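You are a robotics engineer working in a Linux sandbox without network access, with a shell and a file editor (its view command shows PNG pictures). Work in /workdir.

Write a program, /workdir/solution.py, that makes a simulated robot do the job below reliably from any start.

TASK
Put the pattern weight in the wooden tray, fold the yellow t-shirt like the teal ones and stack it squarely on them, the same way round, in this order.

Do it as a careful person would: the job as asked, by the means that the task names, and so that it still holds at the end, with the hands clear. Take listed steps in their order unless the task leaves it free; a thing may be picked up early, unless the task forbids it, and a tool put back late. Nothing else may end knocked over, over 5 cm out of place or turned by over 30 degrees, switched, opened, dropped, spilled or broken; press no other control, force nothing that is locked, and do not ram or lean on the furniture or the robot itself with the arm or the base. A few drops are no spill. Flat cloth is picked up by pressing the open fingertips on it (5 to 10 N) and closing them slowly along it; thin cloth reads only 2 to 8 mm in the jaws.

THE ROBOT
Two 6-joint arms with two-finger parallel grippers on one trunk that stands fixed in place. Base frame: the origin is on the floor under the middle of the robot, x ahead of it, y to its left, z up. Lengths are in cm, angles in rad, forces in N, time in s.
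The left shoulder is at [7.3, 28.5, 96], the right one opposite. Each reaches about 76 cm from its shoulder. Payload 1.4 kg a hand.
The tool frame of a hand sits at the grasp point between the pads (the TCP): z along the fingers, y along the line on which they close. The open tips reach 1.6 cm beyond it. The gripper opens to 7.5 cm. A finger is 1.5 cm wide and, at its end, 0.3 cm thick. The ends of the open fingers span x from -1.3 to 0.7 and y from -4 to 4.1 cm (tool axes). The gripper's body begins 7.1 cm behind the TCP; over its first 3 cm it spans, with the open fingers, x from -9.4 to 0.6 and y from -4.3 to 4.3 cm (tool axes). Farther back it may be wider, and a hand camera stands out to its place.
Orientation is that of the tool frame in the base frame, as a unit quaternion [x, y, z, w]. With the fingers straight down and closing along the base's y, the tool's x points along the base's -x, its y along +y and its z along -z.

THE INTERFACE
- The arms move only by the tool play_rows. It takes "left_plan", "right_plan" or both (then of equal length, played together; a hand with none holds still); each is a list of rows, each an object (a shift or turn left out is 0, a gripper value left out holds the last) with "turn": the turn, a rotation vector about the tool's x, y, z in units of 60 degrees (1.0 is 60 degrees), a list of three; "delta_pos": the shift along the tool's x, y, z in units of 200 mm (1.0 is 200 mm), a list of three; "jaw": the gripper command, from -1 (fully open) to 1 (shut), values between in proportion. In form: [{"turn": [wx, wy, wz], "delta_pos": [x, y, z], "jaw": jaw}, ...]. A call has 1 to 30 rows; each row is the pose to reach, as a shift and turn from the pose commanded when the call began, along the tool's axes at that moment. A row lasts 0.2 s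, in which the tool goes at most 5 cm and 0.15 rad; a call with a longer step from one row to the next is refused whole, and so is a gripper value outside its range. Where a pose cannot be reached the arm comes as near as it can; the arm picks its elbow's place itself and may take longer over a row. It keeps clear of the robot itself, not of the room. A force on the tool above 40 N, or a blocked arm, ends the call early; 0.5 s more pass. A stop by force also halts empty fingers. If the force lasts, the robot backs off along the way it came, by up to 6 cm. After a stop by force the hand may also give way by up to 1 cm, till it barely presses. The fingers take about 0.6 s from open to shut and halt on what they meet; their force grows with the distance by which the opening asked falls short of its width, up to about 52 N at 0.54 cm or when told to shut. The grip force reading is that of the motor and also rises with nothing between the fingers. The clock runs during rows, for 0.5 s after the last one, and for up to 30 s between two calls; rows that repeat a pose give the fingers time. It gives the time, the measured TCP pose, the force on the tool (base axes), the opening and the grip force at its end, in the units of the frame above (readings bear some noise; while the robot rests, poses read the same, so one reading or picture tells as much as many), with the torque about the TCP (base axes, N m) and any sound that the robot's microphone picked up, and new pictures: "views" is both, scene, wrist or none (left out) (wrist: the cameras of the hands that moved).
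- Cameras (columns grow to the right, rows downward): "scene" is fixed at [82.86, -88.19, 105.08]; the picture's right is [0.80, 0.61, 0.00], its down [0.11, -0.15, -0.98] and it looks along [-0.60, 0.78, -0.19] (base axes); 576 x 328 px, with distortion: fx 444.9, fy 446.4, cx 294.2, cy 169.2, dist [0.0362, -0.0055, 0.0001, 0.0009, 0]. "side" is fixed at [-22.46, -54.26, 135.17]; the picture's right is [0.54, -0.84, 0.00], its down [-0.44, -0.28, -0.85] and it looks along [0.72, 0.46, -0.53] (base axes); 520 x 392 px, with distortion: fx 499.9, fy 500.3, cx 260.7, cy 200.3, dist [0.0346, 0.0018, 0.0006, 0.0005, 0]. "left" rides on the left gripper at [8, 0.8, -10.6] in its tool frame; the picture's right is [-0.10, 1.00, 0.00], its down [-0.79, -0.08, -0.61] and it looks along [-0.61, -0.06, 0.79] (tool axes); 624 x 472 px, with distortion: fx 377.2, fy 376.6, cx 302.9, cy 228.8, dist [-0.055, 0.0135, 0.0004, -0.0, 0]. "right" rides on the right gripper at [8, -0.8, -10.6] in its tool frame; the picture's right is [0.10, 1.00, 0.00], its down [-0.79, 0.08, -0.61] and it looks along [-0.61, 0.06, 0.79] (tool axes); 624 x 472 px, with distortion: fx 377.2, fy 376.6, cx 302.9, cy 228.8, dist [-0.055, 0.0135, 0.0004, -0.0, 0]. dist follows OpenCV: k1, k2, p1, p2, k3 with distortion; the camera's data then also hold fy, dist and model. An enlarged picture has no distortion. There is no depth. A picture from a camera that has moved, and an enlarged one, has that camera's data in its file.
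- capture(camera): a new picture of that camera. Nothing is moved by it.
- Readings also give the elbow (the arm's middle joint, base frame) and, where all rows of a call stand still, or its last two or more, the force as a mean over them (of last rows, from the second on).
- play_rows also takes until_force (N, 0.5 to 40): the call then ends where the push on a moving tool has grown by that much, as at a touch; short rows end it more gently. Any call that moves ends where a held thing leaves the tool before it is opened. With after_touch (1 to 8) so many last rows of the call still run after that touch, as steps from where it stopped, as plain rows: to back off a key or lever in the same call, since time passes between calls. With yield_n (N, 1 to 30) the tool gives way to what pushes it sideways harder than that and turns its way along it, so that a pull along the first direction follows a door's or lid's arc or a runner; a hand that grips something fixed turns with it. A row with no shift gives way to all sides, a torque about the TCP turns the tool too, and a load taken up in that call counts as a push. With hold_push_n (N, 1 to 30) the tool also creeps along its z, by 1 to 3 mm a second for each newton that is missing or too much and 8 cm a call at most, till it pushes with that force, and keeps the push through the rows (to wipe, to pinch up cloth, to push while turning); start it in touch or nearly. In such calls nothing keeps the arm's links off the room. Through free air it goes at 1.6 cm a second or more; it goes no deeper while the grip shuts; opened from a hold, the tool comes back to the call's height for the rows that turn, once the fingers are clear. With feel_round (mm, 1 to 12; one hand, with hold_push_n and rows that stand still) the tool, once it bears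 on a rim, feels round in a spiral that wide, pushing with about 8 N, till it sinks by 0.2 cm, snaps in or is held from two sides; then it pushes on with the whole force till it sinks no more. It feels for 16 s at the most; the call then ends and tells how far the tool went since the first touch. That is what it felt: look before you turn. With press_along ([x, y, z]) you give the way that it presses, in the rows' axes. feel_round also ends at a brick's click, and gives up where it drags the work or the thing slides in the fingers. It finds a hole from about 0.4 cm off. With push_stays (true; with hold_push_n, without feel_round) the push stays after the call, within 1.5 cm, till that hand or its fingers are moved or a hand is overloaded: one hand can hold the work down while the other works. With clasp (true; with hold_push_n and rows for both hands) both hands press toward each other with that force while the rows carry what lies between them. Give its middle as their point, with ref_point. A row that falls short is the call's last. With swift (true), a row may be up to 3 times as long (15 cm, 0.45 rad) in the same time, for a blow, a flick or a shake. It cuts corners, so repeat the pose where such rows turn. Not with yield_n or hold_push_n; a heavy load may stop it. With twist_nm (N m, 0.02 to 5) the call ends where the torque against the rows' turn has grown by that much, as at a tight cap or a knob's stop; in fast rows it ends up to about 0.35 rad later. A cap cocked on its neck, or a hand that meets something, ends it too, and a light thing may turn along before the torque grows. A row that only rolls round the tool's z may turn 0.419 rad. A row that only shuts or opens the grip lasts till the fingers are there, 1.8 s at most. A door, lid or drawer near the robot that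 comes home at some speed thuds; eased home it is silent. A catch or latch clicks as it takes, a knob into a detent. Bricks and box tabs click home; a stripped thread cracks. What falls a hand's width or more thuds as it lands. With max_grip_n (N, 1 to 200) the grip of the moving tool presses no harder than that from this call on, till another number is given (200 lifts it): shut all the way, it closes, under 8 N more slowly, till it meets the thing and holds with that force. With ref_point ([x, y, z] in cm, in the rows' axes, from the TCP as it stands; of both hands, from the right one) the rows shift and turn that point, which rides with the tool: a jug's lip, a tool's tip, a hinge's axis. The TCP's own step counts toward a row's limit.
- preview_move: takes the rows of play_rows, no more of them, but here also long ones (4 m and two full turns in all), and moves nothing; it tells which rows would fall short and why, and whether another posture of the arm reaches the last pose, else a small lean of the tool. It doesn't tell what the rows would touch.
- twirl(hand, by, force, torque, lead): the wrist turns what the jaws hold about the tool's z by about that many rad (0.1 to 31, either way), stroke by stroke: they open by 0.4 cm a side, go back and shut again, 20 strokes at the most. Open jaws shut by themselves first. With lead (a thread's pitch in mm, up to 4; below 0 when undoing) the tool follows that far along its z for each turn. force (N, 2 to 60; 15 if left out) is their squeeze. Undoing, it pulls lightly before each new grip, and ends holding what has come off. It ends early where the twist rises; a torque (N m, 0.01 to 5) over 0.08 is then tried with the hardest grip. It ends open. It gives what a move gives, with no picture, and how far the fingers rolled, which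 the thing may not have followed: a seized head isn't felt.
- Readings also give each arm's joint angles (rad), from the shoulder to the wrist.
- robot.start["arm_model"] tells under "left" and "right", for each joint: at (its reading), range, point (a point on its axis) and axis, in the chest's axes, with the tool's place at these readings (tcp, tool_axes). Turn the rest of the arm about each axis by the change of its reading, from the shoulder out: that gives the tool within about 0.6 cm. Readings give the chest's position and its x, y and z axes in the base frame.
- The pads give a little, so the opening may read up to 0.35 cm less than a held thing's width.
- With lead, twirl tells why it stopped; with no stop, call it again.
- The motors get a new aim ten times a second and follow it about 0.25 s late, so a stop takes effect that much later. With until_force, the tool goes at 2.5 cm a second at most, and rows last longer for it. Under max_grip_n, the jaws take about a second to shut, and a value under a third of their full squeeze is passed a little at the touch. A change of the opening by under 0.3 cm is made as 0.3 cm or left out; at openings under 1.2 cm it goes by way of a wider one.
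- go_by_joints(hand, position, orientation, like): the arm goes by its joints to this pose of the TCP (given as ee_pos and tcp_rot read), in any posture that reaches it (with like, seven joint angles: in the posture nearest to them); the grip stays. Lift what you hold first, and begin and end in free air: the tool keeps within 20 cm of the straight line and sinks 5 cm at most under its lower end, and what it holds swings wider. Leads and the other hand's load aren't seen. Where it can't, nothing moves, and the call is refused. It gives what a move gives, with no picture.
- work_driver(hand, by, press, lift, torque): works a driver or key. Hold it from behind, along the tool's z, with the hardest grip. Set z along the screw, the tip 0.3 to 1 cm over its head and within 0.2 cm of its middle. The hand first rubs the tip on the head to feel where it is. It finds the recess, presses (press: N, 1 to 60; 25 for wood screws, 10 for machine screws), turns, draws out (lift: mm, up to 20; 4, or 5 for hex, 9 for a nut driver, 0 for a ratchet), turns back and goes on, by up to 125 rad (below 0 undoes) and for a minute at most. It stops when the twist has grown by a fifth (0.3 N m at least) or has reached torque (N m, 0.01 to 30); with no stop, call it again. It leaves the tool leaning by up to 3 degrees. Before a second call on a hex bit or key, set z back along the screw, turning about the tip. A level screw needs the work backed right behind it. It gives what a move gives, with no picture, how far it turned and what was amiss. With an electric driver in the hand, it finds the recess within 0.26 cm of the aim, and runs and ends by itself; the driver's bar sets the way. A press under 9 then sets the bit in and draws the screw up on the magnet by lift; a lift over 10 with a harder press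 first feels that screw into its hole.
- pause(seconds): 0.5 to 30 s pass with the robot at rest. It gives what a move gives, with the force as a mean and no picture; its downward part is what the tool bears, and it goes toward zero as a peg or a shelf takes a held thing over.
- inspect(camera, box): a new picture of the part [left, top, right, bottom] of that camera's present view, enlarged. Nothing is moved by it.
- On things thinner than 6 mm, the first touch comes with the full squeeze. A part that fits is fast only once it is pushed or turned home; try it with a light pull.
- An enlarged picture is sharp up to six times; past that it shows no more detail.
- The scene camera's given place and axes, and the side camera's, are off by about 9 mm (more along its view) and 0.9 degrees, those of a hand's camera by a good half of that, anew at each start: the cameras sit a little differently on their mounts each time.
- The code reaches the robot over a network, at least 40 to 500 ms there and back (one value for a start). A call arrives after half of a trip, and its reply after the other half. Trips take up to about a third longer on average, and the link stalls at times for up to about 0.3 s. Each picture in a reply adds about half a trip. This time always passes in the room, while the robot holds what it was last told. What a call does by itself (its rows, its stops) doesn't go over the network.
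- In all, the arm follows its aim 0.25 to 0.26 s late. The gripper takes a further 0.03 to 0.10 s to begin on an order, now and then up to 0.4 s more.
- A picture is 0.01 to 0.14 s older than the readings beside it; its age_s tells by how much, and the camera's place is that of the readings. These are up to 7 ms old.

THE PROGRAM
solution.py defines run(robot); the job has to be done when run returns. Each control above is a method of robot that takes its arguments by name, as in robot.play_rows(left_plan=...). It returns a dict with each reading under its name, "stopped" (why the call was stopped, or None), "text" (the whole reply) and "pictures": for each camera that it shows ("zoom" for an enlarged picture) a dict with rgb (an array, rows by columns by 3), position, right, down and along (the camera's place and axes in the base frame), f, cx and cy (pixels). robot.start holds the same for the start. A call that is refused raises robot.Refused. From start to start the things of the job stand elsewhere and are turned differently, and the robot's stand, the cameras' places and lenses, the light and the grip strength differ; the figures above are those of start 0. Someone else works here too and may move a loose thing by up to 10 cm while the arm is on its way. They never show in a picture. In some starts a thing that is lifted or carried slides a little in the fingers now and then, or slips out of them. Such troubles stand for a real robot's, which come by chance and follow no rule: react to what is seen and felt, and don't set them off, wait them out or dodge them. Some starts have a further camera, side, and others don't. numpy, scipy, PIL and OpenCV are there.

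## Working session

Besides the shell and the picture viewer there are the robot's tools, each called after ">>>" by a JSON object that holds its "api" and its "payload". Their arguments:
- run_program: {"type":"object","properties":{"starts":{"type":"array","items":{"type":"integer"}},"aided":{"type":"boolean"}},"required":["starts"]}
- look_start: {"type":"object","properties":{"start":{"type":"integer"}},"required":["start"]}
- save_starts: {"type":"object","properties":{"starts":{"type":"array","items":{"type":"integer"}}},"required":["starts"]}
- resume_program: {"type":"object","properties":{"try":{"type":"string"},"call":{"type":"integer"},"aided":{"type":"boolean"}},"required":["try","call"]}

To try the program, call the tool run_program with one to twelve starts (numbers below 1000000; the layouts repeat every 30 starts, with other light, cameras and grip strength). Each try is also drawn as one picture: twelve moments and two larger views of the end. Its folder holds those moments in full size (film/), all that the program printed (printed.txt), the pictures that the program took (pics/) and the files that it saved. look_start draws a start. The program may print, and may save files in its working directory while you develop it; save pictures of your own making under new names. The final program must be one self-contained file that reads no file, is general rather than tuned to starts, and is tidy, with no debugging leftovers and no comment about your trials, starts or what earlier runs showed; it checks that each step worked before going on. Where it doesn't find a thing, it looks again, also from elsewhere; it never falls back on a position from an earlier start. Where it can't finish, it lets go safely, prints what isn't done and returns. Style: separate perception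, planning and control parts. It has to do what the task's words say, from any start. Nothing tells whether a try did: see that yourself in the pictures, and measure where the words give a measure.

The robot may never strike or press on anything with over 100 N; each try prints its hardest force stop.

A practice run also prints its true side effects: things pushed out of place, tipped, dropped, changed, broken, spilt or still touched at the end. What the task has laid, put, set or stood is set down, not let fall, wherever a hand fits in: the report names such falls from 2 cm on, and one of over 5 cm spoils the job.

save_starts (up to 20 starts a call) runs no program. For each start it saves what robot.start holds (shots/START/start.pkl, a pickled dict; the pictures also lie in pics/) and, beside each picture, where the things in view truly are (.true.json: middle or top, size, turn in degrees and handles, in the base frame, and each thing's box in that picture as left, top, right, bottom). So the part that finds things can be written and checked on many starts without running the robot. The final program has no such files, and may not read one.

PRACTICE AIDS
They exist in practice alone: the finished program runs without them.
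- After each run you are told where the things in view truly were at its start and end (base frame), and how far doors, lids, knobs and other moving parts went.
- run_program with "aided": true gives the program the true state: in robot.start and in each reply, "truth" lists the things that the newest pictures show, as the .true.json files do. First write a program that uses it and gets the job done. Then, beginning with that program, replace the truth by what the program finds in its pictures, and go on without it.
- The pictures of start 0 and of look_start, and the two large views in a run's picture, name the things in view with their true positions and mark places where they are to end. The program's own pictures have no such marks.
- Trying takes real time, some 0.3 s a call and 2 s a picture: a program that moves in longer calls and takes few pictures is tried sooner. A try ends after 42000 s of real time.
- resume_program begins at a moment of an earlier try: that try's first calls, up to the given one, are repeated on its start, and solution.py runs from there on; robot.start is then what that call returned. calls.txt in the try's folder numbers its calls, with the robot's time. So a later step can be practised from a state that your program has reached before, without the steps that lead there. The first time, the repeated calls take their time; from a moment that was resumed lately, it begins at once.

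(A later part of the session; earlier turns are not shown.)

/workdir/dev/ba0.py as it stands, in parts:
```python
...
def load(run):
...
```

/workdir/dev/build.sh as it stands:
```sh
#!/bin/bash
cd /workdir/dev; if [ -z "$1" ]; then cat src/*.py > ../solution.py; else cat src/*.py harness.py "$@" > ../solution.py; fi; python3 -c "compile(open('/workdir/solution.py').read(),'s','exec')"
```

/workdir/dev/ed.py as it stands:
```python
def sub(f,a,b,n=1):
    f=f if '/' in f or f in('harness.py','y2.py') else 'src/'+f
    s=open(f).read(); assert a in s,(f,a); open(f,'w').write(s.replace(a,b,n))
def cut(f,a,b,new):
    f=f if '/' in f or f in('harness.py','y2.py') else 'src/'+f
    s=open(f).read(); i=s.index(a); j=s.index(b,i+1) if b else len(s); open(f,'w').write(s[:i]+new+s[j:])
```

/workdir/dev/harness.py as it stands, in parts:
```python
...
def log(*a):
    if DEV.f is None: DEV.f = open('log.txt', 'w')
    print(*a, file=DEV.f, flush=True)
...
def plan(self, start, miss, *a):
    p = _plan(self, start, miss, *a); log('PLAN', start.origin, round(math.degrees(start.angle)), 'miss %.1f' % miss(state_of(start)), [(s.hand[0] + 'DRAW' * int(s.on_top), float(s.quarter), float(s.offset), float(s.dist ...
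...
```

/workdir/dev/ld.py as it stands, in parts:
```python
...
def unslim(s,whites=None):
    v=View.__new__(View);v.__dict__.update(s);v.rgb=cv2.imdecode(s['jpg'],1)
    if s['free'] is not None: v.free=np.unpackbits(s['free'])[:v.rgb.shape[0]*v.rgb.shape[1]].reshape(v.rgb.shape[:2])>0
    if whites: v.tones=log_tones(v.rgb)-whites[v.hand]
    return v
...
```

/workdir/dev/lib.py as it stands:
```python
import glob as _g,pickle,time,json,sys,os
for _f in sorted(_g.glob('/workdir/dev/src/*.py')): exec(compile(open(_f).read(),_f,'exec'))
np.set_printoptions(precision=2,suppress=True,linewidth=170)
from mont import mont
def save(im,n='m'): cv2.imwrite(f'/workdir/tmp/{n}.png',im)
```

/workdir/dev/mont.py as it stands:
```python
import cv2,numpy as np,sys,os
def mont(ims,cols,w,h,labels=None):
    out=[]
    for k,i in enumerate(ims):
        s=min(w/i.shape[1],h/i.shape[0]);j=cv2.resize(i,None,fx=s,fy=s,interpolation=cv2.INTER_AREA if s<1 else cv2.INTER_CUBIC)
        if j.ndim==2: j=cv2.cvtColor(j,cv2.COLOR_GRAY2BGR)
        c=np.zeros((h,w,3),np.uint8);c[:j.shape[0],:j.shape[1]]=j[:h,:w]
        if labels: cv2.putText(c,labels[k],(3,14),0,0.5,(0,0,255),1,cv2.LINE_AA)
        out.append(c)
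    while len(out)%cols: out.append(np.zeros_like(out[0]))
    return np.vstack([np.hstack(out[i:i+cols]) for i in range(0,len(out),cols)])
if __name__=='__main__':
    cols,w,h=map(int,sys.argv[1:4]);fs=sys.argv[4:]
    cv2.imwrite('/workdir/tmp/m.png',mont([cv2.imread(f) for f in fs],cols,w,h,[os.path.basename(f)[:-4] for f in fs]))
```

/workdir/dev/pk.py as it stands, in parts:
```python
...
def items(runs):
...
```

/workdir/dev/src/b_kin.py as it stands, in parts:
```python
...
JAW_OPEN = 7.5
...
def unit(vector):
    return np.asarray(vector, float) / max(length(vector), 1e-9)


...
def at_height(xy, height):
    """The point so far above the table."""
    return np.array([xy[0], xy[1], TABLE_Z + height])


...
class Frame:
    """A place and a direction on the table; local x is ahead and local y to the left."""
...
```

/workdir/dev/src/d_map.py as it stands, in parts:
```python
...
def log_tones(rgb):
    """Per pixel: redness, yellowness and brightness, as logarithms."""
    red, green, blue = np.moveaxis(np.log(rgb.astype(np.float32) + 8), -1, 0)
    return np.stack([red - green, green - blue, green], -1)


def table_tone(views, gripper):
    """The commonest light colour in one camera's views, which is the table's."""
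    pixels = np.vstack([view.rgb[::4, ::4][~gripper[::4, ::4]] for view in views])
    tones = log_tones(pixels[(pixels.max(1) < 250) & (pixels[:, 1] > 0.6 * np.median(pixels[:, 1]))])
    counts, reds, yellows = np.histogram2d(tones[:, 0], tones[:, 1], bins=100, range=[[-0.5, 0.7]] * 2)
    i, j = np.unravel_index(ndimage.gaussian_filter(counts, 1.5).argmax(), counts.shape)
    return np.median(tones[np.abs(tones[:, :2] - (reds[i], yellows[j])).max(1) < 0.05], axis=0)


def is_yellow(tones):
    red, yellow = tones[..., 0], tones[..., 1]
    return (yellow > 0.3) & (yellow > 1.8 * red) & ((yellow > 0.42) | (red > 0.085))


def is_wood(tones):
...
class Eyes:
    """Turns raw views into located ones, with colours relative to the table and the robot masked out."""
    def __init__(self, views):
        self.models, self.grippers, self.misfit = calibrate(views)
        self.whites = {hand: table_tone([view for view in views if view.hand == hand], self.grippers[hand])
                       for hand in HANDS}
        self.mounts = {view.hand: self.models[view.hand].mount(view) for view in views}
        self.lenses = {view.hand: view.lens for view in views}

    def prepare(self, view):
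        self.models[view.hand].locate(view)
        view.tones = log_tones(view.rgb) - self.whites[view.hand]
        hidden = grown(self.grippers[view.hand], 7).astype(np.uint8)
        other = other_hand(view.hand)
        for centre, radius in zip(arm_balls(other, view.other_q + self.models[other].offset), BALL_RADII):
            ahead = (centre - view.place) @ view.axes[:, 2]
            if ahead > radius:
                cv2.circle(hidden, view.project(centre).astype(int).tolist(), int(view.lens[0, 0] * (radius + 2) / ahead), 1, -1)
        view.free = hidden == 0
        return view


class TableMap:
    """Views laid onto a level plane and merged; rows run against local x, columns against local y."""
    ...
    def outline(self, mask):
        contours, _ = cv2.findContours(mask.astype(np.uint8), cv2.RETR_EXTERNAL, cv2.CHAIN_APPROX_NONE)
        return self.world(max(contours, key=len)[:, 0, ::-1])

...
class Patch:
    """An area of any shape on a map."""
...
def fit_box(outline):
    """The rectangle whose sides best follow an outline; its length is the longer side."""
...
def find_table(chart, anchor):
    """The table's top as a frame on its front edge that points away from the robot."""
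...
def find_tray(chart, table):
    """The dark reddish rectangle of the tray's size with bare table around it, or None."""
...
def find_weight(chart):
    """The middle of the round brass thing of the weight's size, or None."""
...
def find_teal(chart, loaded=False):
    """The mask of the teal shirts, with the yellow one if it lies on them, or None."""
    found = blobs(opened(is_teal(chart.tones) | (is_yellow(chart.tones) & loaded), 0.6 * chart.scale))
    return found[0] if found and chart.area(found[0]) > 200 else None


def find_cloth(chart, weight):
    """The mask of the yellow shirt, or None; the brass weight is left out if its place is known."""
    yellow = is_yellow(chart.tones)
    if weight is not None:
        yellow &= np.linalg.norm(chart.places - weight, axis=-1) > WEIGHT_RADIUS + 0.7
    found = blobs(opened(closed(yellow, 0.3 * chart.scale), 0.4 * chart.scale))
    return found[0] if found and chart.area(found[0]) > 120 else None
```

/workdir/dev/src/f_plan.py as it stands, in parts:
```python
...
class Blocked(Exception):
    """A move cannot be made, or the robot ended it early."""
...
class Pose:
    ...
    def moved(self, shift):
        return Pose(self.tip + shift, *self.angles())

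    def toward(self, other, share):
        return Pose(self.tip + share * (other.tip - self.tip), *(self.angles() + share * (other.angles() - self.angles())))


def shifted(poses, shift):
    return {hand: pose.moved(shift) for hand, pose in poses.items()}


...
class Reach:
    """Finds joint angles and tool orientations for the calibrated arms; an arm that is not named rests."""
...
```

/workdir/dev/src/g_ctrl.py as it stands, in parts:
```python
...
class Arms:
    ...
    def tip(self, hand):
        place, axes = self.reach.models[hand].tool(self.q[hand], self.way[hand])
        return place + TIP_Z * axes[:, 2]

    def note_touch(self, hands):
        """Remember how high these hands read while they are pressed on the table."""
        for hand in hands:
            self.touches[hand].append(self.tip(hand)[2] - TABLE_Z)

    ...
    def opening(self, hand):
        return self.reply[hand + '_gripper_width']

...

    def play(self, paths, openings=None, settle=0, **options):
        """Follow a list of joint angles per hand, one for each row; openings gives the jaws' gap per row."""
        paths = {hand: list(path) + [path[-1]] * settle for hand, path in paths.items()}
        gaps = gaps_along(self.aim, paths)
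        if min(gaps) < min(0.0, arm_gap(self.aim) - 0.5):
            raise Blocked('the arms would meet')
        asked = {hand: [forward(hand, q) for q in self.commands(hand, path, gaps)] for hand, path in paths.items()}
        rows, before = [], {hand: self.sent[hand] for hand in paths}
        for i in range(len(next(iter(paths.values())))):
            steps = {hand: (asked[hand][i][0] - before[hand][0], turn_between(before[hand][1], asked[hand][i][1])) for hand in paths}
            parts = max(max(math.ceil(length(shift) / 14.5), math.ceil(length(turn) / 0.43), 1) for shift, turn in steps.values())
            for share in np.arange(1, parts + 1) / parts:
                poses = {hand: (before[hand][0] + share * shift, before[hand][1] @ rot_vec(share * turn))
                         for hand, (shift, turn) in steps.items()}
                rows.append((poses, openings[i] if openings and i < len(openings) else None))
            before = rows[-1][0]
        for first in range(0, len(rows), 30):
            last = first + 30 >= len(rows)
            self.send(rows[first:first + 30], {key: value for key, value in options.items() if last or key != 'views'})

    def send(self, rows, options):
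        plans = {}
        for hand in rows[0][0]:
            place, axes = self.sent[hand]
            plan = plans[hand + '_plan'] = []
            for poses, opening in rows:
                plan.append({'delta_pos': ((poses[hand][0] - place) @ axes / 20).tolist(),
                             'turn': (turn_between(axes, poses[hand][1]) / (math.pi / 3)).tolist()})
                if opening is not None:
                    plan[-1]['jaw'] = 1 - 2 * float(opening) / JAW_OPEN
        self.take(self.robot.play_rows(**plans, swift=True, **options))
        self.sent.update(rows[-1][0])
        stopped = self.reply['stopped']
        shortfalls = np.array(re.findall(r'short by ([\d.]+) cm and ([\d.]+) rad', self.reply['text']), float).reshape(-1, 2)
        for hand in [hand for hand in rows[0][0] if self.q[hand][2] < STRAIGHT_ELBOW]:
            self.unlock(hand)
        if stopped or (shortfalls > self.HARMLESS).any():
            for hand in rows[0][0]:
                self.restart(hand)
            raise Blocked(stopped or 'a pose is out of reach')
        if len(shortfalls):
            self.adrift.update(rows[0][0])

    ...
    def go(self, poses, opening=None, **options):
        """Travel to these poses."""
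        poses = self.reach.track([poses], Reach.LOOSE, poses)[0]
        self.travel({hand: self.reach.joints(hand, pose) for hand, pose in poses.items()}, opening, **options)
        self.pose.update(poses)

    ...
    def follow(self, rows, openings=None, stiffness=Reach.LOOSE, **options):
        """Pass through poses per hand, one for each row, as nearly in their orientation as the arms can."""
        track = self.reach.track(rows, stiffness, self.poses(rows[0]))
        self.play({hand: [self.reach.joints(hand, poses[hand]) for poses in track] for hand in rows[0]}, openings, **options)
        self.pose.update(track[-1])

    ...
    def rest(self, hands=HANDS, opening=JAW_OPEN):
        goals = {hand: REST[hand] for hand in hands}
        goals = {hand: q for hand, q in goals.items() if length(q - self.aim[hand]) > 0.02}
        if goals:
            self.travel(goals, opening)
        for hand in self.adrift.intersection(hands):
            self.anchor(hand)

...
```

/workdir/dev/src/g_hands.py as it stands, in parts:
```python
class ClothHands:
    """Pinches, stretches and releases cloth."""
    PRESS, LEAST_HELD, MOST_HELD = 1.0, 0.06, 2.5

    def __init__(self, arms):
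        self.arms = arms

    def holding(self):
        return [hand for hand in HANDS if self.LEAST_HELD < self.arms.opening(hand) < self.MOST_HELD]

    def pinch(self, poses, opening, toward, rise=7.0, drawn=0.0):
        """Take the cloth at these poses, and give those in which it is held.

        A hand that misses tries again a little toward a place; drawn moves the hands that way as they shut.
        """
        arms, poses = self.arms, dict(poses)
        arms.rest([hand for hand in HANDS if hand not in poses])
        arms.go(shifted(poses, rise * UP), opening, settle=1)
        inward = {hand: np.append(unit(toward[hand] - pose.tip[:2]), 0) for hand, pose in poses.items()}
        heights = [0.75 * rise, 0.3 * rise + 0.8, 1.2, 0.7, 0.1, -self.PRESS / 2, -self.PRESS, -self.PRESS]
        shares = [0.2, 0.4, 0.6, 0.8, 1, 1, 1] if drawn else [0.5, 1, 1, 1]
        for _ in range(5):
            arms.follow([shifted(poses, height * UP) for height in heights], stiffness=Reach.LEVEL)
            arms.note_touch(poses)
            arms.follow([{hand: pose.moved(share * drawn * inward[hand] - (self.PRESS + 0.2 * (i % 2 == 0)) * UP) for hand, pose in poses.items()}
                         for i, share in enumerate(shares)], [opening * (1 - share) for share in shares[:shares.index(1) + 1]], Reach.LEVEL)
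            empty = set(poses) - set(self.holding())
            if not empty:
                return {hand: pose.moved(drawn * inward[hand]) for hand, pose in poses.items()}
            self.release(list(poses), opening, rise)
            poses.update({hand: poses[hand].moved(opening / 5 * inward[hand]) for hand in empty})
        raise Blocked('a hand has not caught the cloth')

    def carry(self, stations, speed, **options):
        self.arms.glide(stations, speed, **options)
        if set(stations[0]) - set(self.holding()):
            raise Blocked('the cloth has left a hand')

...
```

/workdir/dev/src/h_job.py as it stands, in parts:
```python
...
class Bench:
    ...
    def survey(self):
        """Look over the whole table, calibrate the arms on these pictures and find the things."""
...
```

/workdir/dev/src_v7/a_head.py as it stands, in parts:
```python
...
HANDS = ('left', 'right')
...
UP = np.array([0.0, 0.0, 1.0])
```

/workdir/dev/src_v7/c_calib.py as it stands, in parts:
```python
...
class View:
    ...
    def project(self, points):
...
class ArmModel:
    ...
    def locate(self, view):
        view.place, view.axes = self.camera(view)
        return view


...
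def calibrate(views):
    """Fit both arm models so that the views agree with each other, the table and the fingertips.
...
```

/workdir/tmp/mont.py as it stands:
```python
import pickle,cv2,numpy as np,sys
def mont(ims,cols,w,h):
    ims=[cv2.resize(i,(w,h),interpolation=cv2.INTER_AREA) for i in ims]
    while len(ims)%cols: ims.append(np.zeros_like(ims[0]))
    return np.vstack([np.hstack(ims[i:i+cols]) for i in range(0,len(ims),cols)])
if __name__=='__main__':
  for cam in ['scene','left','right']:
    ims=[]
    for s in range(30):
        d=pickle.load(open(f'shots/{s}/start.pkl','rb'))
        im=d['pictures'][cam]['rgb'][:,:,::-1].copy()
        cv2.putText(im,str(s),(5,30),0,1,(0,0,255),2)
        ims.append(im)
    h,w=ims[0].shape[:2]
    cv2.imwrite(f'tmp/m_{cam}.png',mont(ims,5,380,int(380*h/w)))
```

```bash
cd /workdir/dev; cp -r src src_v8; python3 - <<'E'
from ed import *
cut('d_map.py','def table_tone','def is_yellow','''def table_tone(views, gripper):
    """The table's colour in one camera's views: the one that prevails straight ahead of the robot."""
    ahead = np.array([at_height((x, y), 0.0) for x in range(33, 80) for y in range(32 - x, x - 32)])
    free, pixels = np.pad(~gripper[1:-1, 1:-1], 1), []
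    for view in views:
        columns, rows = np.clip(view.project(ahead), 0, np.array(free.shape[::-1]) - 1).astype(int).T
        pixels += list(view.rgb[rows, columns][free[rows, columns]])
    tones = log_tones(np.array(pixels))
    alike = np.abs(tones - np.median(tones, axis=0))[:, :2].max(1) < 0.12
    unclipped = alike & (np.max(pixels, axis=1) < 250)
    return np.median(tones[unclipped if unclipped.sum() > 100 else alike], axis=0)


''')
sub('d_map.py','''        self.models, self.grippers, self.misfit = calibrate(views)
''','''        self.models, self.grippers, self.misfit = calibrate(views)
        for view in views:
            self.models[view.hand].locate(view)
''')
sub('d_map.py','''        view.tones = log_tones(view.rgb) - self.whites[view.hand]
''','''        view.tones = log_tones(view.rgb) - self.whites[view.hand]
        view.tones[view.rgb.min(2) > 215, :2] = 0
''')
E
cat ld.py; ./build.sh y7.py; cat > t37.py <<'E'
from ld import *
import glob
for d in sys.argv[1:]:
    V=[unslim(s) for s in pickle.load(open(f'../runs/{d}/survey.pkl','rb'))]
    e=Eyes(V);ch=TableMap([e.prepare(v) for v in V], Frame(np.array([50.0, -8.0]), 0.0), (96, 156), 3, 1.0)
    w=find_weight(ch);c=Patch(ch,find_cloth(ch,w));t=find_table(ch,c.middle);tr=find_tray(ch,t);pb=fit_box(ch.outline(find_teal(ch)))
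    print(d,w,'cloth',round(c.area),'table',t.origin.round(1),round(math.degrees(t.angle)),'tray',tr and (tr.frame.origin.round(1),tr.size.round(1)),'pile',pb.size.round(1),[np.round(v,2).tolist() for v in e.whites.values()])
    print('   old',[l[:150] for l in open(f'../runs/{d}/log.txt') if l.startswith('weight')][:1])
E
time python3 t37.py 039_start83 $(cd ../runs; ls -d 043_start*)
```

```text
from lib import *
import glob
def rgb_of(t):
    g=t[...,2];return np.clip(np.exp(np.stack([g-t[...,1],g,g+t[...,0]],-1))*190-8,0,255).astype(np.uint8)
def poly(im,ch,P,col,closed=True,k=1): cv2.polylines(im,[np.round(ch.cells(P)[:,::-1]*k).astype(np.int32)],closed,col,1,cv2.LINE_AA)
def unslim(s,whites=None):
    v=View.__new__(View);v.__dict__.update(s);v.rgb=cv2.imdecode(s['jpg'],1)
    if s['free'] is not None: v.free=np.unpackbits(s['free'])[:v.rgb.shape[0]*v.rgb.shape[1]].reshape(v.rgb.shape[:2])>0
    if whites: v.tones=log_tones(v.rgb)-whites[v.hand]
    return v
def load_chart(f,scale=None,size=None,frame=None,height=None):
    d=pickle.load(open(f,'rb'));V=[unslim(s,d['whites']) for s in d['views']]
    size=size or np.array(d['shape'])/d['scale']
    return TableMap(V,frame or Frame(*d['frame']),size,scale or d['scale'],d['height'] if height is None else height),d['truth']
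039_start83 [34.67  9.  ] cloth 291 table [16.6 16.3] 44 tray (array([17.9, 48.9]), array([14.3, 12.2])) pile [18.6 17.9] [[0.05999999865889549, 0.07999999821186066, 5.360000133514404], [0.05999999865889549, 0.10999999940395355, 5.440000057220459]]
   old ['weight [34.7  9. ] [34.7, 9.2, 75.8] tray Box(frame=Frame(origin=array([ 88.9, -29.2]), angle=np.float64(0.8032300588721747)), size=array([12.6, 10.1]']
043_start107 [ 32. -20.] cloth 289 table [ 15.7 -15.7] -45 tray (array([64.2,  1.3]), array([18.9, 12.4])) pile [19.2 17.4] [[0.07999999821186066, 0.17000000178813934, 5.199999809265137], [0.03999999910593033, 0.15000000596046448, 5.119999885559082]]
   old ['weight [ 32. -20.] [33.3, -19.8, 75.8] tray Box(frame=Frame(origin=array([64.2,  1.3]), angle=np.float64(2.3423987870760343)), size=array([18.9, 12.4]']
043_start109 [ 57.   -24.33] cloth 283 table [18.2  0.2] 0 tray (array([39. , 22.7]), array([18.7, 11.9])) pile [18.1 17.8] [[0.09000000357627869, 0.15000000596046448, 5.050000190734863], [0.10000000149011612, 0.1599999964237213, 5.0]]
   old ['weight [ 57.  -24.3] [58.1, -25.7, 75.8] tray Box(frame=Frame(origin=array([39. , 22.7]), angle=np.float64(3.1512906618780505)), size=array([18.7, 11.']
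043_start115 [ 36. -32.] cloth 289 table [22.2  0.4] 1 tray (array([44.1, 22.7]), array([18.9, 12. ])) pile [18.5 17.8] [[0.09000000357627869, 0.18000000715255737, 5.179999828338623], [0.05000000074505806, 0.15000000596046448, 5.159999847412109]]
   old ['weight [ 36. -32.] [36.4, -32.6, 75.8] tray Box(frame=Frame(origin=array([44.1, 22.7]), angle=np.float64(3.1484760724152094)), size=array([18.9, 12. ]']
043_start119 [ 54.33 -31.  ] cloth 294 table [27.7  0.2] 0 tray (array([49.5, 17.1]), array([19. , 11.9])) pile [18.2 16.9] [[0.05999999865889549, 0.11999999731779099, 4.960000038146973], [0.05999999865889549, 0.12999999523162842, 4.980000019073486]]
   old ['weight [ 54.3 -31. ] [54.9, -30.9, 75.8] tray Box(frame=Frame(origin=array([49.5, 17.1]), angle=np.float64(3.1338875122556384)), size=array([19. , 11.']
043_start120 [ 53. -34.] cloth 284 table [28.2  0.2] 0 tray (array([49.5, 12.7]), array([19. , 11.8])) pile [18.7 16.3] [[0.009999999776482582, 0.07000000029802322, 5.159999847412109], [0.05000000074505806, 0.07999999821186066, 4.940000057220459]]
   old ['weight [ 53. -34.] [53.4, -35.1, 75.8] tray Box(frame=Frame(origin=array([49.5, 12.8]), angle=np.float64(0.012388620911867959)), size=array([19. , 11.']
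043_start126 [47.33 -9.  ] cloth 294 table [26.2 -0.2] 0 tray (array([48.7, 32.8]), array([19.2, 12.3])) pile [19.1 16.9] [[0.05000000074505806, 0.05999999865889549, 5.179999828338623], [0.019999999552965164, 0.05999999865889549, 5.039999961853027]]
   old ['weight [47.3 -9. ] [48.9, -9.1, 75.8] tray Box(frame=Frame(origin=array([48.7, 32.8]), angle=np.float64(-0.005967254928251264)), size=array([19.2, 12.']
043_start127 [ 27.67 -25.  ] cloth 297 table [14.2 -0.1] 0 tray (array([34.2, 28.2]), array([19. , 12.3])) pile [18.4 17.7] [[0.05999999865889549, 0.10000000149011612, 5.28000020980835], [0.019999999552965164, 0.10000000149011612, 5.239999771118164]]
   old ['weight [ 27.7 -25. ] [27.9, -25.5, 75.8] tray Box(frame=Frame(origin=array([34.2, 28.2]), angle=np.float64(3.1433471657993484)), size=array([19. , 12.']
043_start134 [ 51.67 -23.  ] cloth 287 table [27.2  0.5] 1 tray (array([48.7, 23. ]), array([19.1, 11.9])) pile [18.4 17.9] [[-0.009999999776482582, 0.07000000029802322, 5.210000038146973], [0.029999999329447746, 0.09000000357627869, 5.010000228881836]]
   old ['weight [ 51.7 -23. ] [52.7, -23.7, 75.8] tray Box(frame=Frame(origin=array([48.7, 23. ]), angle=np.float64(3.1520646728752224)), size=array([19.1, 11.']
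043_start139 [ 57.33 -24.33] cloth 285 table [18.2  0.3] 1 tray (array([39.1, 22.9]), array([18.7, 12.1])) pile [18.2 17.7] [[0.05000000074505806, 0.17000000178813934, 5.139999866485596], [0.09000000357627869, 0.20000000298023224, 5.019999980926514]]
   old ['weight [ 57.3 -24.3] [58.0, -25.7, 75.8] tray Box(frame=Frame(origin=array([39.1, 22.9]), angle=np.float64(3.1725106938379892)), size=array([18.7, 12.']
043_start149 [ 54.67 -31.  ] cloth 298 table [28.2  0. ] 0 tray (array([49.9, 17.1]), array([19.2, 12.2])) pile [18.4 17.1] [[0.07000000029802322, 0.14000000059604645, 5.159999847412109], [0.019999999552965164, 0.10999999940395355, 5.150000095367432]]
   old ['weight [ 54.7 -31. ] [54.9, -30.9, 75.8] tray Box(frame=Frame(origin=array([49.9, 17.1]), angle=np.float64(3.1535803459515193)), size=array([19.2, 12.']
043_start156 [47. -9.] cloth 294 table [26.2 -0.2] 0 tray (array([48.5, 32.7]), array([19., 12.])) pile [18.7 16.8] [[0.05999999865889549, 0.12999999523162842, 5.139999866485596], [0.07999999821186066, 0.15000000596046448, 5.079999923706055]]
   old ['weight [47. -9.] [48.9, -9.1, 75.8] tray Box(frame=Frame(origin=array([48.5, 32.7]), angle=np.float64(3.1406496637651045)), size=array([19., 12.])) ta']
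043_start54 [ 40.67 -23.67] cloth 285 table [17.2  0. ] 0 tray (array([38.7, 22.2]), array([18.7, 11.7])) pile [18.1 17.8] [[0.03999999910593033, 0.10000000149011612, 5.260000228881836], [0.05999999865889549, 0.14000000059604645, 5.179999828338623]]
   old ['weight [ 40.7 -23.7] [42.3, -24.1, 75.8] tray Box(frame=Frame(origin=array([38.7, 22.2]), angle=np.float64(3.1428267202955156)), size=array([18.7, 11.']
real	0m48.695s
user	1m18.119s
sys	0m0.713s
```

```bash
cd /workdir/dev; python3 - <<'E'
from ed import *
sub('g_ctrl.py','''    def play(self, paths, openings=None, settle=0, **options):
        """Follow a list of joint angles per hand, one for each row; openings gives the jaws' gap per row."""''','''    def play(self, paths, openings=None, settle=0, jaws=HANDS, **options):
        """Follow a list of joint angles per hand, one for each row; openings gives the gap of these hands' jaws per row."""''')
sub('g_ctrl.py','''                rows.append((poses, openings[i] if openings and i < len(openings) else None))''','''                rows.append((poses, dict.fromkeys(jaws, openings[i] if openings and i < len(openings) else None)))''')
sub('g_ctrl.py','''            for poses, opening in rows:''','''            for poses, openings in rows:''')
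sub('g_ctrl.py','''                if opening is not None:
                    plan[-1]['jaw'] = 1 - 2 * float(opening) / JAW_OPEN''','''                if openings.get(hand) is not None:
                    plan[-1]['jaw'] = 1 - 2 * float(openings[hand]) / JAW_OPEN''')
sub('g_hands.py','PRESS, LEAST_HELD, MOST_HELD = 1.0, 0.06, 2.5','PRESS, LEAST_HELD, WELL_HELD, MOST_HELD = 1.0, 0.06, 0.16, 2.5')
cut('g_hands.py','        A hand that misses','    def carry','''        A hand that misses tries again, wider open and a little toward a place; drawn moves the hands that way as they shut.
        """
        arms, poses, empty = self.arms, dict(poses), list(poses)
        arms.rest([hand for hand in HANDS if hand not in poses])
        arms.go(shifted(poses, rise * UP), opening, settle=1)
        inward = {hand: np.append(unit(toward[hand] - pose.tip[:2]), 0) for hand, pose in poses.items()}
        shares = [0.2, 0.4, 0.6, 0.8, 1, 1, 1] if drawn else [0.5, 1, 1, 1]

        def at(height, share=0.0):
            return {hand: pose.moved(share * drawn * inward[hand] + height * UP if hand in empty else drawn * inward[hand])
                    for hand, pose in poses.items()}

        for tried in range(5):
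            press = self.PRESS + 0.1 * tried
            arms.follow([at(height) for height in (0.75 * rise, 0.3 * rise + 0.8, 1.2, 0.7, 0.1, -press / 2, -press, -press)], stiffness=Reach.LEVEL)
            arms.note_touch(empty)
            arms.follow([at(-press - 0.2 * (i % 2 == 0), share) for i, share in enumerate(shares)],
                        [opening * (1 - share) for share in shares[:shares.index(1) + 1]], Reach.LEVEL, jaws=empty)
            empty = [hand for hand in empty if hand not in self.holding() or (tried < 2 and arms.opening(hand) < self.WELL_HELD)]
            if not empty:
                return at(0.0)
            opening += 0.5
            arms.follow([at(height, 1.0) for height in (0.0, 0.0, 0.0, 1.5, 0.5 * rise, rise)], [opening], Reach.LEVEL, jaws=empty)
            poses.update({hand: poses[hand].moved(0.5 * inward[hand]) for hand in empty})
        raise Blocked('a hand has not caught the cloth')

''')
E
cat t29.py; grep -h "pinch/follow" ../runs/039_start48/log.txt | head -20
```

```text
# pinch statistics
import re,glob,sys,numpy as np,collections
rows=[]
for run in sys.argv[1:]:
  for d in sorted(glob.glob(f'../runs/{run}_start*')):
    try: L=open(d+'/log.txt').read().split('\n')
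    except: continue
    step='spr';i=0;ang={}
    P=lambda l:{h:(np.array(p.split(),float),np.array(f.split(),float),float(w)) for h,p,f,w in re.findall(r'\|([lr]) \[([^\]]*)\] e\[[^\]]*\] F\[([^\]]*)\] w([\d.]+)',l)}
    for i,l in enumerate(L):
        w=l.split(' ')[0]
        step={'LOOK':'spr','TURN':'turn','PROFILE':'roll','PACKET':'carry'}.get(w,step)
        if w=='PINCH':
            n=0;ang={h:np.array(a.split(','),float) for h,a in re.findall(r"'([lr])': \(array\(\[[^\]]*\]\), array\(\[([^\]]*)\]",l)}
        if 'pinch/follow' in l and 'pinch/follow' in L[i-1]:
            a,b=P(L[i-1]),P(l);n+=1
            for h in b:
                last=None
                for m in L[i+1:i+14]:
                    if 'release' in m or 'BLOCKED' in m: break
                    if h in P(m): last=P(m)[h][2]
                rows.append((step,h,n,b[h][2],-1 if last is None else last,a[h][0][2],a[h][1][2],b[h][1][2],*ang.get(h,(0,0,0))[1:],d[8:]))
for step in('spr','turn','roll','carry'):
    for h in 'lr':
        R=np.array([r[2:10] for r in rows if r[0]==step and r[1]==h])
        if not len(R): continue
        f=R[R[:,0]==1];s=''
        for lo,hi in((0.06,0.13),(0.13,0.2),(0.2,0.3),(0.3,3)):
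            m=(R[:,1]>=lo)&(R[:,1]<hi)&(R[:,2]>=0);s+=' w<%.2f: %d/%d'%(hi,(R[m,2]<0.065).sum(),m.sum())
        print(step,h,'first miss %d/%d'%((f[:,1]<0.065).sum(),len(f)),'later %d/%d'%((R[R[:,0]>1,1]<0.065).sum(),(R[:,0]>1).sum()),'lost',s)
R=np.array([r[2:10] for r in rows]);R=R[R[:,0]==1]
for name,c,bins in(('z',3,(-2,-0.5,-0.2,0.1,0.4,0.8,9)),('F',4,(-9,3,5,7,10,40)),('F2',5,(-9,1,3,5,7,40)),('tilt',6,(-50,5,20,30,40,90)),('lean',7,(-50,-6,-2.5,2.5,6,50))):
    print(name,*['<%g: %d+%d/%d'%(hi,(R[m,1]<0.065).sum(),((R[m,1]>=0.065)&(R[m,1]<0.13)).sum(),m.sum()) for lo,hi in zip(bins,bins[1:]) for m in[(R[:,c]>=lo)&(R[:,c]<hi)]])
40 t107 +2.3 R111 pinch/pinch/follow |l [ 54.5 -10.8   0.3] e[ 0.2 -0.7  1.3] F[-2  1  3] w4.00 |r [ 59.4 -29.5  -0.1] e[0.3 0.1 0.9] F[-2  0  5] w4.00 g8 
41 t109 +1.5 R127 pinch/pinch/follow |l [ 54.7 -11.1   0.4] e[ 0.5 -1.   1.4] F[-5  4  2] w0.40 |r [ 59.4 -29.4  -0.1] e[0.3 0.1 0.9] F[-1  0  3] w0.25 g8 
52 t136 +2.3 R243 pinch/pinch/follow |l [53.9 -7.5  0.2] e[ 0.2 -0.1  1.2] F[0 1 3] w3.96 |r [35.8 -3.7  0.5] e[1.3 0.8 1.5] F[-2 -2 10] w3.96 g4 
53 t138 +2.1 R269 pinch/pinch/follow |l [54.  -7.6  0.3] e[ 0.3 -0.3  1.3] F[0 0 3] w0.36 |r [36.2 -3.5  0.6] e[1.7 1.  1.6] F[ 0 -1  5] w0.40 g4 
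67 t172 +2.3 R441 pinch/pinch/follow |l [49.  -2.6 -0.1] e[-0.3  0.1  0.9] F[ 4 -3  8] w4.00 |r [ 57.3 -22.4  -0.1] e[0.4 0.1 0.9] F[4 1 6] w4.00 g7 
68 t174 +1.7 R459 pinch/pinch/follow |l [49.7 -3.4 -0.1] e[ 0.4 -0.8  0.9] F[-5  3  4] w0.32 |r [ 57.2 -22.1  -0.1] e[0.2 0.4 0.9] F[-6 -1  4] w0.32 g7 
83 t212 +2.3 R609 pinch/pinch/follow |l [33.4 -5.5 -0. ] e[-0.2 -0.3  1. ] F[ 2 -1  5] w4.00 |r [ 36.  -26.   -0.2] e[-0.2  0.2  0.8] F[-1  0 10] w4.00 g5 
84 t213 +1.5 R626 pinch/pinch/follow |l [33.4 -5.7 -0. ] e[-0.3 -0.5  1. ] F[0 0 3] w0.43 |r [ 35.9 -25.8  -0.2] e[-0.3  0.4  0.8] F[-1 -1  9] w0.43 g5 
99 t250 +2.3 R799 pinch/pinch/follow |l [61.5  1.3 -0. ] e[-0.  -0.3  1. ] F[0 0 2] w4.00 |r [ 66.1 -21.9  -0.2] e[0.2 0.3 0.8] F[2 0 2] w4.00 g11 
100 t252 +1.5 R815 pinch/pinch/follow |l [61.9  1.   0.1] e[ 0.3 -0.6  1.1] F[-8  4  2] w0.32 |r [ 66.2 -21.6  -0.2] e[0.3 0.6 0.8] F[-8  0  2] w0.36 g11 
115 t289 +2.3 R951 pinch/pinch/follow |l [32.6 -5.2 -0. ] e[-0.3 -0.1  1. ] F[1 0 6] w4.00 |r [ 35.8 -25.7  -0.1] e[-0.   0.2  0.9] F[-1  0  7] w3.96 g5 
116 t290 +1.6 R973 pinch/pinch/follow |l [32.8 -5.7  0. ] e[-0.2 -0.6  1. ] F[-4  2  3] w0.32 |r [ 35.7 -25.4  -0.1] e[-0.1  0.4  0.9] F[-1 -1  8] w0.36 g5 
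131 t327 +2.5 R1127 pinch/pinch/follow |l [62.2  1.5 -0.1] e[-0.  -0.3  0.9] F[ 1 -1  2] w4.00 |r [ 66.5 -20.9  -0.3] e[0.2 0.3 0.7] F[-3  1  3] w3.96 g10 
132 t329 +1.5 R1140 pinch/pinch/follow |l [62.4  1.2  0. ] e[ 0.2 -0.6  1. ] F[ 3 -3  2] w0.40 |r [ 66.6 -20.6  -0.2] e[0.4 0.6 0.8] F[3 1 3] w0.32 g10 
147 t366 +2.3 R1256 pinch/pinch/follow |r [ 45.8 -31.5  -0.1] e[0.1 0.2 0.9] F[-3 -1  5] w2.56 
148 t368 +2.0 R1274 pinch/pinch/follow |r [ 45.8 -31.1  -0.1] e[ 0.2 -0.4  1.1] F[ 4 -2  6] w0.43 
154 t381 +2.3 R1334 pinch/pinch/follow |l [40.3  3.   0.1] e[-0.2 -0.2  1.1] F[-2  3  6] w2.56 
155 t383 +2.1 R1354 pinch/pinch/follow |l [40.6  2.1  0. ] e[-0.  -0.1  1.2] F[-3  3  5] w0.32 
173 t429 +2.3 R1467 pinch/pinch/follow |l [ 31.2 -11.7   0.3] e[-0.1 -0.7  1.3] F[-1  2  6] w3.06 |r [ 33.  -19.8   0.1] e[-0.4  0.3  1.1] F[-2 -3 15] w3.02 g3 
174 t430 +1.5 R1484 pinch/pinch/follow |l [ 31.5 -12.    0.4] e[ 0.2 -0.9  1.4] F[-1  2  5] w0.00 |r [ 34.2 -19.4   0.1] e[0.8 0.6 1.1] F[ 0 -2  9] w0.32 g2 
```

```bash
cd /workdir/dev; python3 - <<'E'
from ld import *
ims=[cv2.imread(f'../runs/039_start{k}/survey.png') for k in (34,53)]
cv2.imwrite('/workdir/tmp/m.png',np.hstack(ims))
E
grep -h "SITE" ../runs/039_start{34,53,64}/log.txt | head -4; for k in 34 53 64; do echo == $k; grep -h "BLOCKED" ../runs/039_start$k/log.txt | cut -c1-170 | sort | uniq -c | sort -rn | head; done
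```

```text
SITE [29. 39.] -30 table [15.9 15.6] 44 [(array([15.3, 47.4]), 45, array([19.3, 12. ])), (array([67.6,  1.9]), 78, array([18.4, 18.3]))]
SITE [31. 33.] -40 table [16.6 16.3] 44 [(array([16.4, 47.5]), 45, array([19.3, 12.2])), (array([71.4,  1.2]), 48, array([18.8, 17.8]))]
SITE [31. 33.] -40 table [16.6 16.3] 44 [(array([16.4, 47.5]), 45, array([19.3, 12.2])), (array([71.4,  1.2]), 48, array([18.8, 17.8]))]
SITE [29. 39.] -30 table [15.9 15.6] 44 [(array([15.3, 47.1]), 44, array([19.2, 11.9])), (array([67.4,  2. ]), 168, array([18.3, 18.2]))]
== 34
      5 BLOCKED there is no room to lay the cloth push_out/limit/binit
      1 BLOCKED the cloth has left a hand lay/carry/binit
      1 BLOCKED stopped in row 2 (left hand): the force on the tool passed its limit at 42 N (the readings are from after the stop); the commanded pose is now the measured one pi
== 53
      6 BLOCKED stopped in row 4 (left hand): the arm was blocked (arm near the other arm); the commanded pose is now the measured one rest/travel/binit
      2 BLOCKED stopped in row 5 (left hand): the arm was blocked (arm near the other arm); the commanded pose is now the measured one rest/travel/binit
      1 BLOCKED the cloth has left a hand turn_in/carry/binit
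      1 BLOCKED stopped in row 8 (left hand): the force on the tool passed its limit at 45 N (the readings are from after the stop); the commanded pose is now the measured one pi
      1 BLOCKED stopped in row 5 (right hand): the force on the tool passed its limit at 62 N (the readings are from after the stop); the commanded pose is now the measured one p
      1 BLOCKED a pose is out of reach glide/follow/binit
== 64
      3 BLOCKED there is no room to lay the cloth push_out/limit/binit
      3 BLOCKED a pose is out of reach pinch/follow/binit
      1 BLOCKED there is no room to lay the cloth drag_in/limit/binit
      1 BLOCKED a hand has not caught the cloth pinch/pinch/binit
```

View /workdir/tmp/m.png

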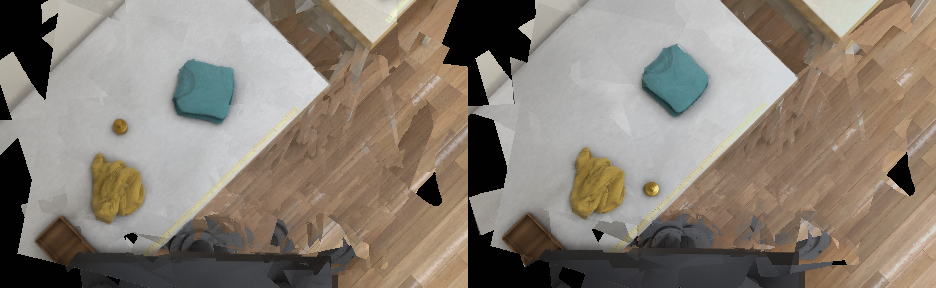

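```bash
cd /workdir/dev; cat src/f_push.py; cat dry.sh
```

```text
# ======================================================================================
# Planning: sliding the pile of folded shirts
# ======================================================================================

@dataclass
class Stroke:
    """A hand's push on the pile: toward which quarter of its frame, how far to the right of its middle, and how far.

    If on top, the pile is not pushed but drawn along by fingertips that are pressed on it.
    """
    hand: str
    quarter: float
    offset: float
    distance: float
    on_top: bool


class Pusher:
    """Plans pushes with the shut fingertips, which go ahead of the hand so that they touch the lowest shirt only."""
    GYRATION, GIVE = 7.2, 0.3
    RUN_UP, TIP_HEIGHT, LEAD, LEAST_LEAD = 3.0, 0.65, 0.55, 0.1
    RADII, ANGLES = np.arange(20, 72, 2.5), np.radians(np.arange(-180, 181, 15))
    SLANTS = sorted(itertools.product(np.arange(-0.6, 0.7, 0.15), (0.55, 0.4, 0.25, 0.1, 0.7, 0.85)),
                    key=lambda slant: abs(slant[0]) + 4 * abs(slant[1] - 0.55))

    PUSHES = [(quarter, offset, distance, 0) for quarter in range(4) for offset in (0, -1.3, 1.3, -2.6, 2.6, -4, 4)
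              for distance in (1.5, 3, 4.5, 6, 8, 10) if quarter != 2 or abs(offset) < 2]
    DRAWS = [(quarter, 0, distance, 1) for quarter in np.arange(0, 4, 0.25) for distance in (6, 10, 14, 18)]
    DRAW_RANGE = (40.0, 72.5)

    def __init__(self, reach):
        self.reach, self.leads = reach, {}
        for hand in HANDS:
            leads = [[self.best_lead(hand, SHOULDER[hand][:2] + (radius, 0), angle) for angle in self.ANGLES] for radius in self.RADII]
            self.leads[hand] = interpolate.RegularGridInterpolator((self.RADII, self.ANGLES), leads, bounds_error=False, fill_value=-1.0)

    def pose(self, hand, place, direction, side, tilt=0.0, lead=LEAD):
        """The pose that pushes at this place with the back of one finger or the other."""
        yaw = outward(hand, place) + wrap(direction + side * math.pi / 2 - outward(hand, place))
        return Pose(at_height(place - 0.3 * heading(direction), self.TIP_HEIGHT), yaw, tilt, side * lead)

    def best_lead(self, hand, place, direction):
        for (tilt, lead), side in itertools.product(self.SLANTS, (1, -1)):
            if joint_margins(self.reach.joints(hand, self.pose(hand, place, direction, side, tilt, lead))).min() > Reach.JOINT_MARGIN:
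                return min(lead, self.LEAD)
        return -1.0

    def lead(self, hand, places, directions):
        away = places - SHOULDER[hand][:2]
        return self.leads[hand](np.stack([np.linalg.norm(away, axis=-1), wrap(directions - np.arctan2(away[..., 1], away[..., 0]))], -1))

    def advance(self, states, quarter, offset, distance, on_top=False):
        """The pile's x, y and angle after a push, where it is touched then, and the push's direction."""
        turn = offset * np.maximum(distance, 0) / self.GYRATION ** 2
        direction = states[..., 2] + quarter * math.pi / 2
        middle = states[..., :2] + (distance * np.sinc(turn / 2 / math.pi))[..., None] * headings(direction + turn / 2)
        direction = direction + turn
        behind = np.where(on_top, 0, PILE_SIZE[quarter.astype(int) % 2] / 2)
        touch = middle - behind[..., None] * headings(direction) - offset[..., None] * headings(direction + math.pi / 2)
        return np.concatenate([middle, (states[..., 2] + turn)[..., None]], -1), touch, direction

    def awkwardness(self, hand, touch, direction, distance, on_top):
        lead, far = self.lead(hand, touch, direction), reach_distance(hand, touch)
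        pushing = (self.LEAD - lead) * (2 + distance) + 100 * (lead < self.LEAST_LEAD)
        drawing = 4.0 + 0.1 * distance + 100 * (np.clip(far, *self.DRAW_RANGE) != far)
        return np.where(on_top, drawing, pushing) + 0.003 * far

    def plan(self, start, miss, crowding, may_draw):
        """Strokes that bring the pile to where its miss is small.

        Both functions take rows of the pile's x, y and angle; crowding also takes where it is touched.
        """
        options = np.array(self.PUSHES + self.DRAWS * may_draw)
        quarter, offset, distance, on_top = options.T
        states, costs, plans = state_of(start)[None], np.zeros(1), [[]]
        best, visited = (8 * miss(states)[0], []), []
        for _ in range(11):
            cost, awkward = costs[:, None] + 5.0 + distance * (0.4 + 0.05 * np.abs(offset)), 0.0
            for way in (-self.RUN_UP * (1 - on_top), distance / 2, distance):
                after, touch, direction = self.advance(states[:, None], quarter, offset, way, on_top)
                awkward = awkward + np.array([self.awkwardness(hand, touch, direction, distance, on_top) for hand in HANDS])
                cost = cost + 10 * crowding(after, touch)
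            cost, hands = cost + awkward.min(0), awkward.argmin(0).ravel()
            outlook = (cost + miss(after)).ravel()
            if outlook.min() > best[0]:
                break
            order = np.argsort(outlook)
            cells = np.round(after.reshape(-1, 3)[order] / (2.5, 2.5, 0.15)) @ (1e6, 1e3, 1)
            firsts = np.sort(np.unique(cells, return_index=True)[1])
            firsts = firsts[~np.isin(cells[firsts], visited)][:400]
            visited, order = np.append(visited, cells[firsts]), order[firsts]
            order = np.append(order, np.argmin(cost + 8 * miss(after)))
            states, costs = after.reshape(-1, 3)[order], cost.ravel()[order]
            plans = [plans[before] + [Stroke(HANDS[hand], *options[k])]
                     for before, k, hand in zip(*np.divmod(order, len(options)), hands[order])]
            best = min(best, (costs[-1] + 8 * miss(states[-1]), plans[-1]), key=lambda option: option[0])
        return best[1]

    def outcome(self, frame, stroke):
        state = self.advance(state_of(frame), *(np.array(value) for value in (stroke.quarter, stroke.offset, stroke.distance)))[0]
        return Frame(state[:2], state[2])

    def rows(self, frame, stroke):
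        """The poses of a stroke from its run-up on."""
        hand, way = stroke.hand, stroke.distance + self.GIVE
        distances = np.linspace(-self.RUN_UP, way, math.ceil((way + self.RUN_UP) / 1.2) + 1)
        same = np.ones(len(distances), int)
        _, places, directions = self.advance(state_of(frame), stroke.quarter * same, stroke.offset * same, distances)
        options = []
        for side in (1, -1):
            track = []
            for place, direction in zip(places, directions):
                poses = self.reach.settle({hand: self.pose(hand, place, direction, side)}, np.array([3.0, 0.7, 2.0]), track[-1] if track else None)
                if poses is None or side * poses[hand].lean < 0:
                    break
                track.append(poses)
            turned = [abs(wrap(poses[hand].yaw - outward(hand, places[0]))) for poses in track]
            options.append((max(turned, default=0) - len(track), side, track))
        track = min(options)[2]
        if len(track) < 4:
            raise Blocked('the pile cannot be pushed from that side')
        return [shifted(poses, 0.5 * abs(poses[hand].tilt) * UP) for poses in track]


def state_of(frame):
    return np.array([*frame.origin, frame.angle])


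def on_pile(states, along, across):
    """Where a point of the pile lies, for rows of its x, y and angle."""
    return states[..., :2] + along * headings(states[..., 2]) + across * headings(states[..., 2] + math.pi / 2)


def miss_of(goal, tolerance, turn_tolerance):
    """A function that tells, for rows of the pile's x, y and angle, by how much they are off this goal."""
    def miss(states):
        beyond = np.maximum(np.abs(goal.local(states[..., :2])) - tolerance, 0).sum(-1)
        return beyond + 15 * np.maximum(np.abs(wrap(states[..., 2] - goal.angle)) - turn_tolerance, 0)

    return miss


def miss_of_reach(angle):
    """The same for the places where both hands can lay a shirt on the pile that they took up in this direction."""
    def miss(states):
        facing = np.mean([np.arctan2(states[..., 1] - place[1], states[..., 0] - place[0]) for place in SHOULDER.values()], axis=0)
        found = [15 * (np.abs(wrap(states[..., 2] - middle)) - most) for middle, most in ((angle, 1.25), (facing, 0.55))]
        for hand in HANDS:
            near, far = (on_pile(states, along, 6.5 * SIDE[hand]) for along in (-8.5, 13.0))
            found += [27 - near[..., 0], reach_distance(hand, far) - 66]
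        return np.maximum(found, 0).sum(0)

    return miss


def crowding_of(table, home, obstacles):
    """A function that tells how much the pile and the fingers that touch it lack room."""
    farthest_right = table.local(home.origin)[1] - 8

    def crowding(states, touch):
        on_table = table.local(states[..., :2])
        found = [7 - on_table[..., 0], farthest_right - on_table[..., 1], 26 - touch[..., 0]]
        for box in obstacles:
            rim = [box.distance(on_pile(states, *(corner * PILE_SIZE / 2))) for corner in np.array(list(itertools.product((-1, 0, 1), repeat=2)))]
            found += [3 - box.distance(touch), 1.2 - np.min(rim, axis=0)]
        return np.maximum(found, 0).sum(0)

    return crowding
#!/bin/bash
cd /workdir/dev; for k in "$@"; do (timeout 280 python3 fake.py $k | tr '\n' ' '; echo; grep -E "BLOCK|Trace|Error" ../tmp/fake$k/log.txt | sort | uniq -c | cut -c1-150 | head -5) > ../tmp/dry$k.txt 2>&1 & done; wait; for k in "$@"; do cut -c1-400 ../tmp/dry$k.txt; done
```

```bash
cd /workdir/dev; ./build.sh y7.py; ls ../shots | tr '\n' ' '; ls ../shots/4 ../shots/4/pics; python3 -c "
import json,glob
print(json.load(open(glob.glob('../shots/4/pics/*scene*true.json')[0])))"; cat lib.py
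```

```text
0 1 10 100 101 102 103 104 105 106 107 108 109 11 110 111 112 113 114 115 116 117 118 119 12 120 121 122 123 124 125 126 127 128 129 13 130 131 132 133 134 135 136 137 138 139 14 140 141 142 143 144 145 146 147 148 149 15 150 151 152 153 154 155 156 157 158 16 17 18 19 2 20 21 22 23 24 25 26 27 28 29 3 4 5 6 7 8 83 9 ../shots/4:
pics
start.pkl

../shots/4/pics:
000_left.json
000_left.png
000_left.true.json
000_right.json
000_right.png
000_right.true.json
000_scene.json
000_scene.png
000_scene.true.json
000_side.json
000_side.png
000_side.true.json
{'time_s': 0.0, 'things': [{'name': 'pattern weight', 'centre': [56.9, 30.9, 75.8], 'size': [4.8, 4.8, 3.6], 'yaw': -5.0, 'tilt': 0, 'foot_top_z': [74.0, 77.6], 'box': [400, 287, 439, 326]}, {'name': 'wooden tray', 'top': [15.9, 47.7, 74.5], 'size': [10.6, 17.6], 'yaw': 135.0}, {'name': 'yellow t-shirt', 'centre': [35.7, 31.7, 76.4], 'corners': [[29.1, 24.9, 74.2], [41.5, 24.0, 78.0], [46.6, 39.4, 74.4], [25.7, 38.9, 74.2]], 'top_z': 81.0, 'own_corners': [[33.0, 31.0, 74.2], [27.2, 29.0, 74.3], [27.2, 31.2, 74.4], [42.1, 34.9, 74.1]], 'lies_open': 0.26, 'neck': [25.0, 37.2, 74.2], 'box': [275, 207, 410, 277]}, {'name': 'wooden tray', 'centre': [15.9, 47.7, 75.1], 'size': [12.0, 19.0, 2.2], 'yaw': -45.0, 'tilt': 0, 'foot_top_z': [74.0, 76.2], 'box': [293, 193, 382, 222]}]}
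import glob as _g,pickle,time,json,sys,os
for _f in sorted(_g.glob('/workdir/dev/src/*.py')): exec(compile(open(_f).read(),_f,'exec'))
np.set_printoptions(precision=2,suppress=True,linewidth=170)
from mont import mont
def save(im,n='m'): cv2.imwrite(f'/workdir/tmp/{n}.png',im)
```

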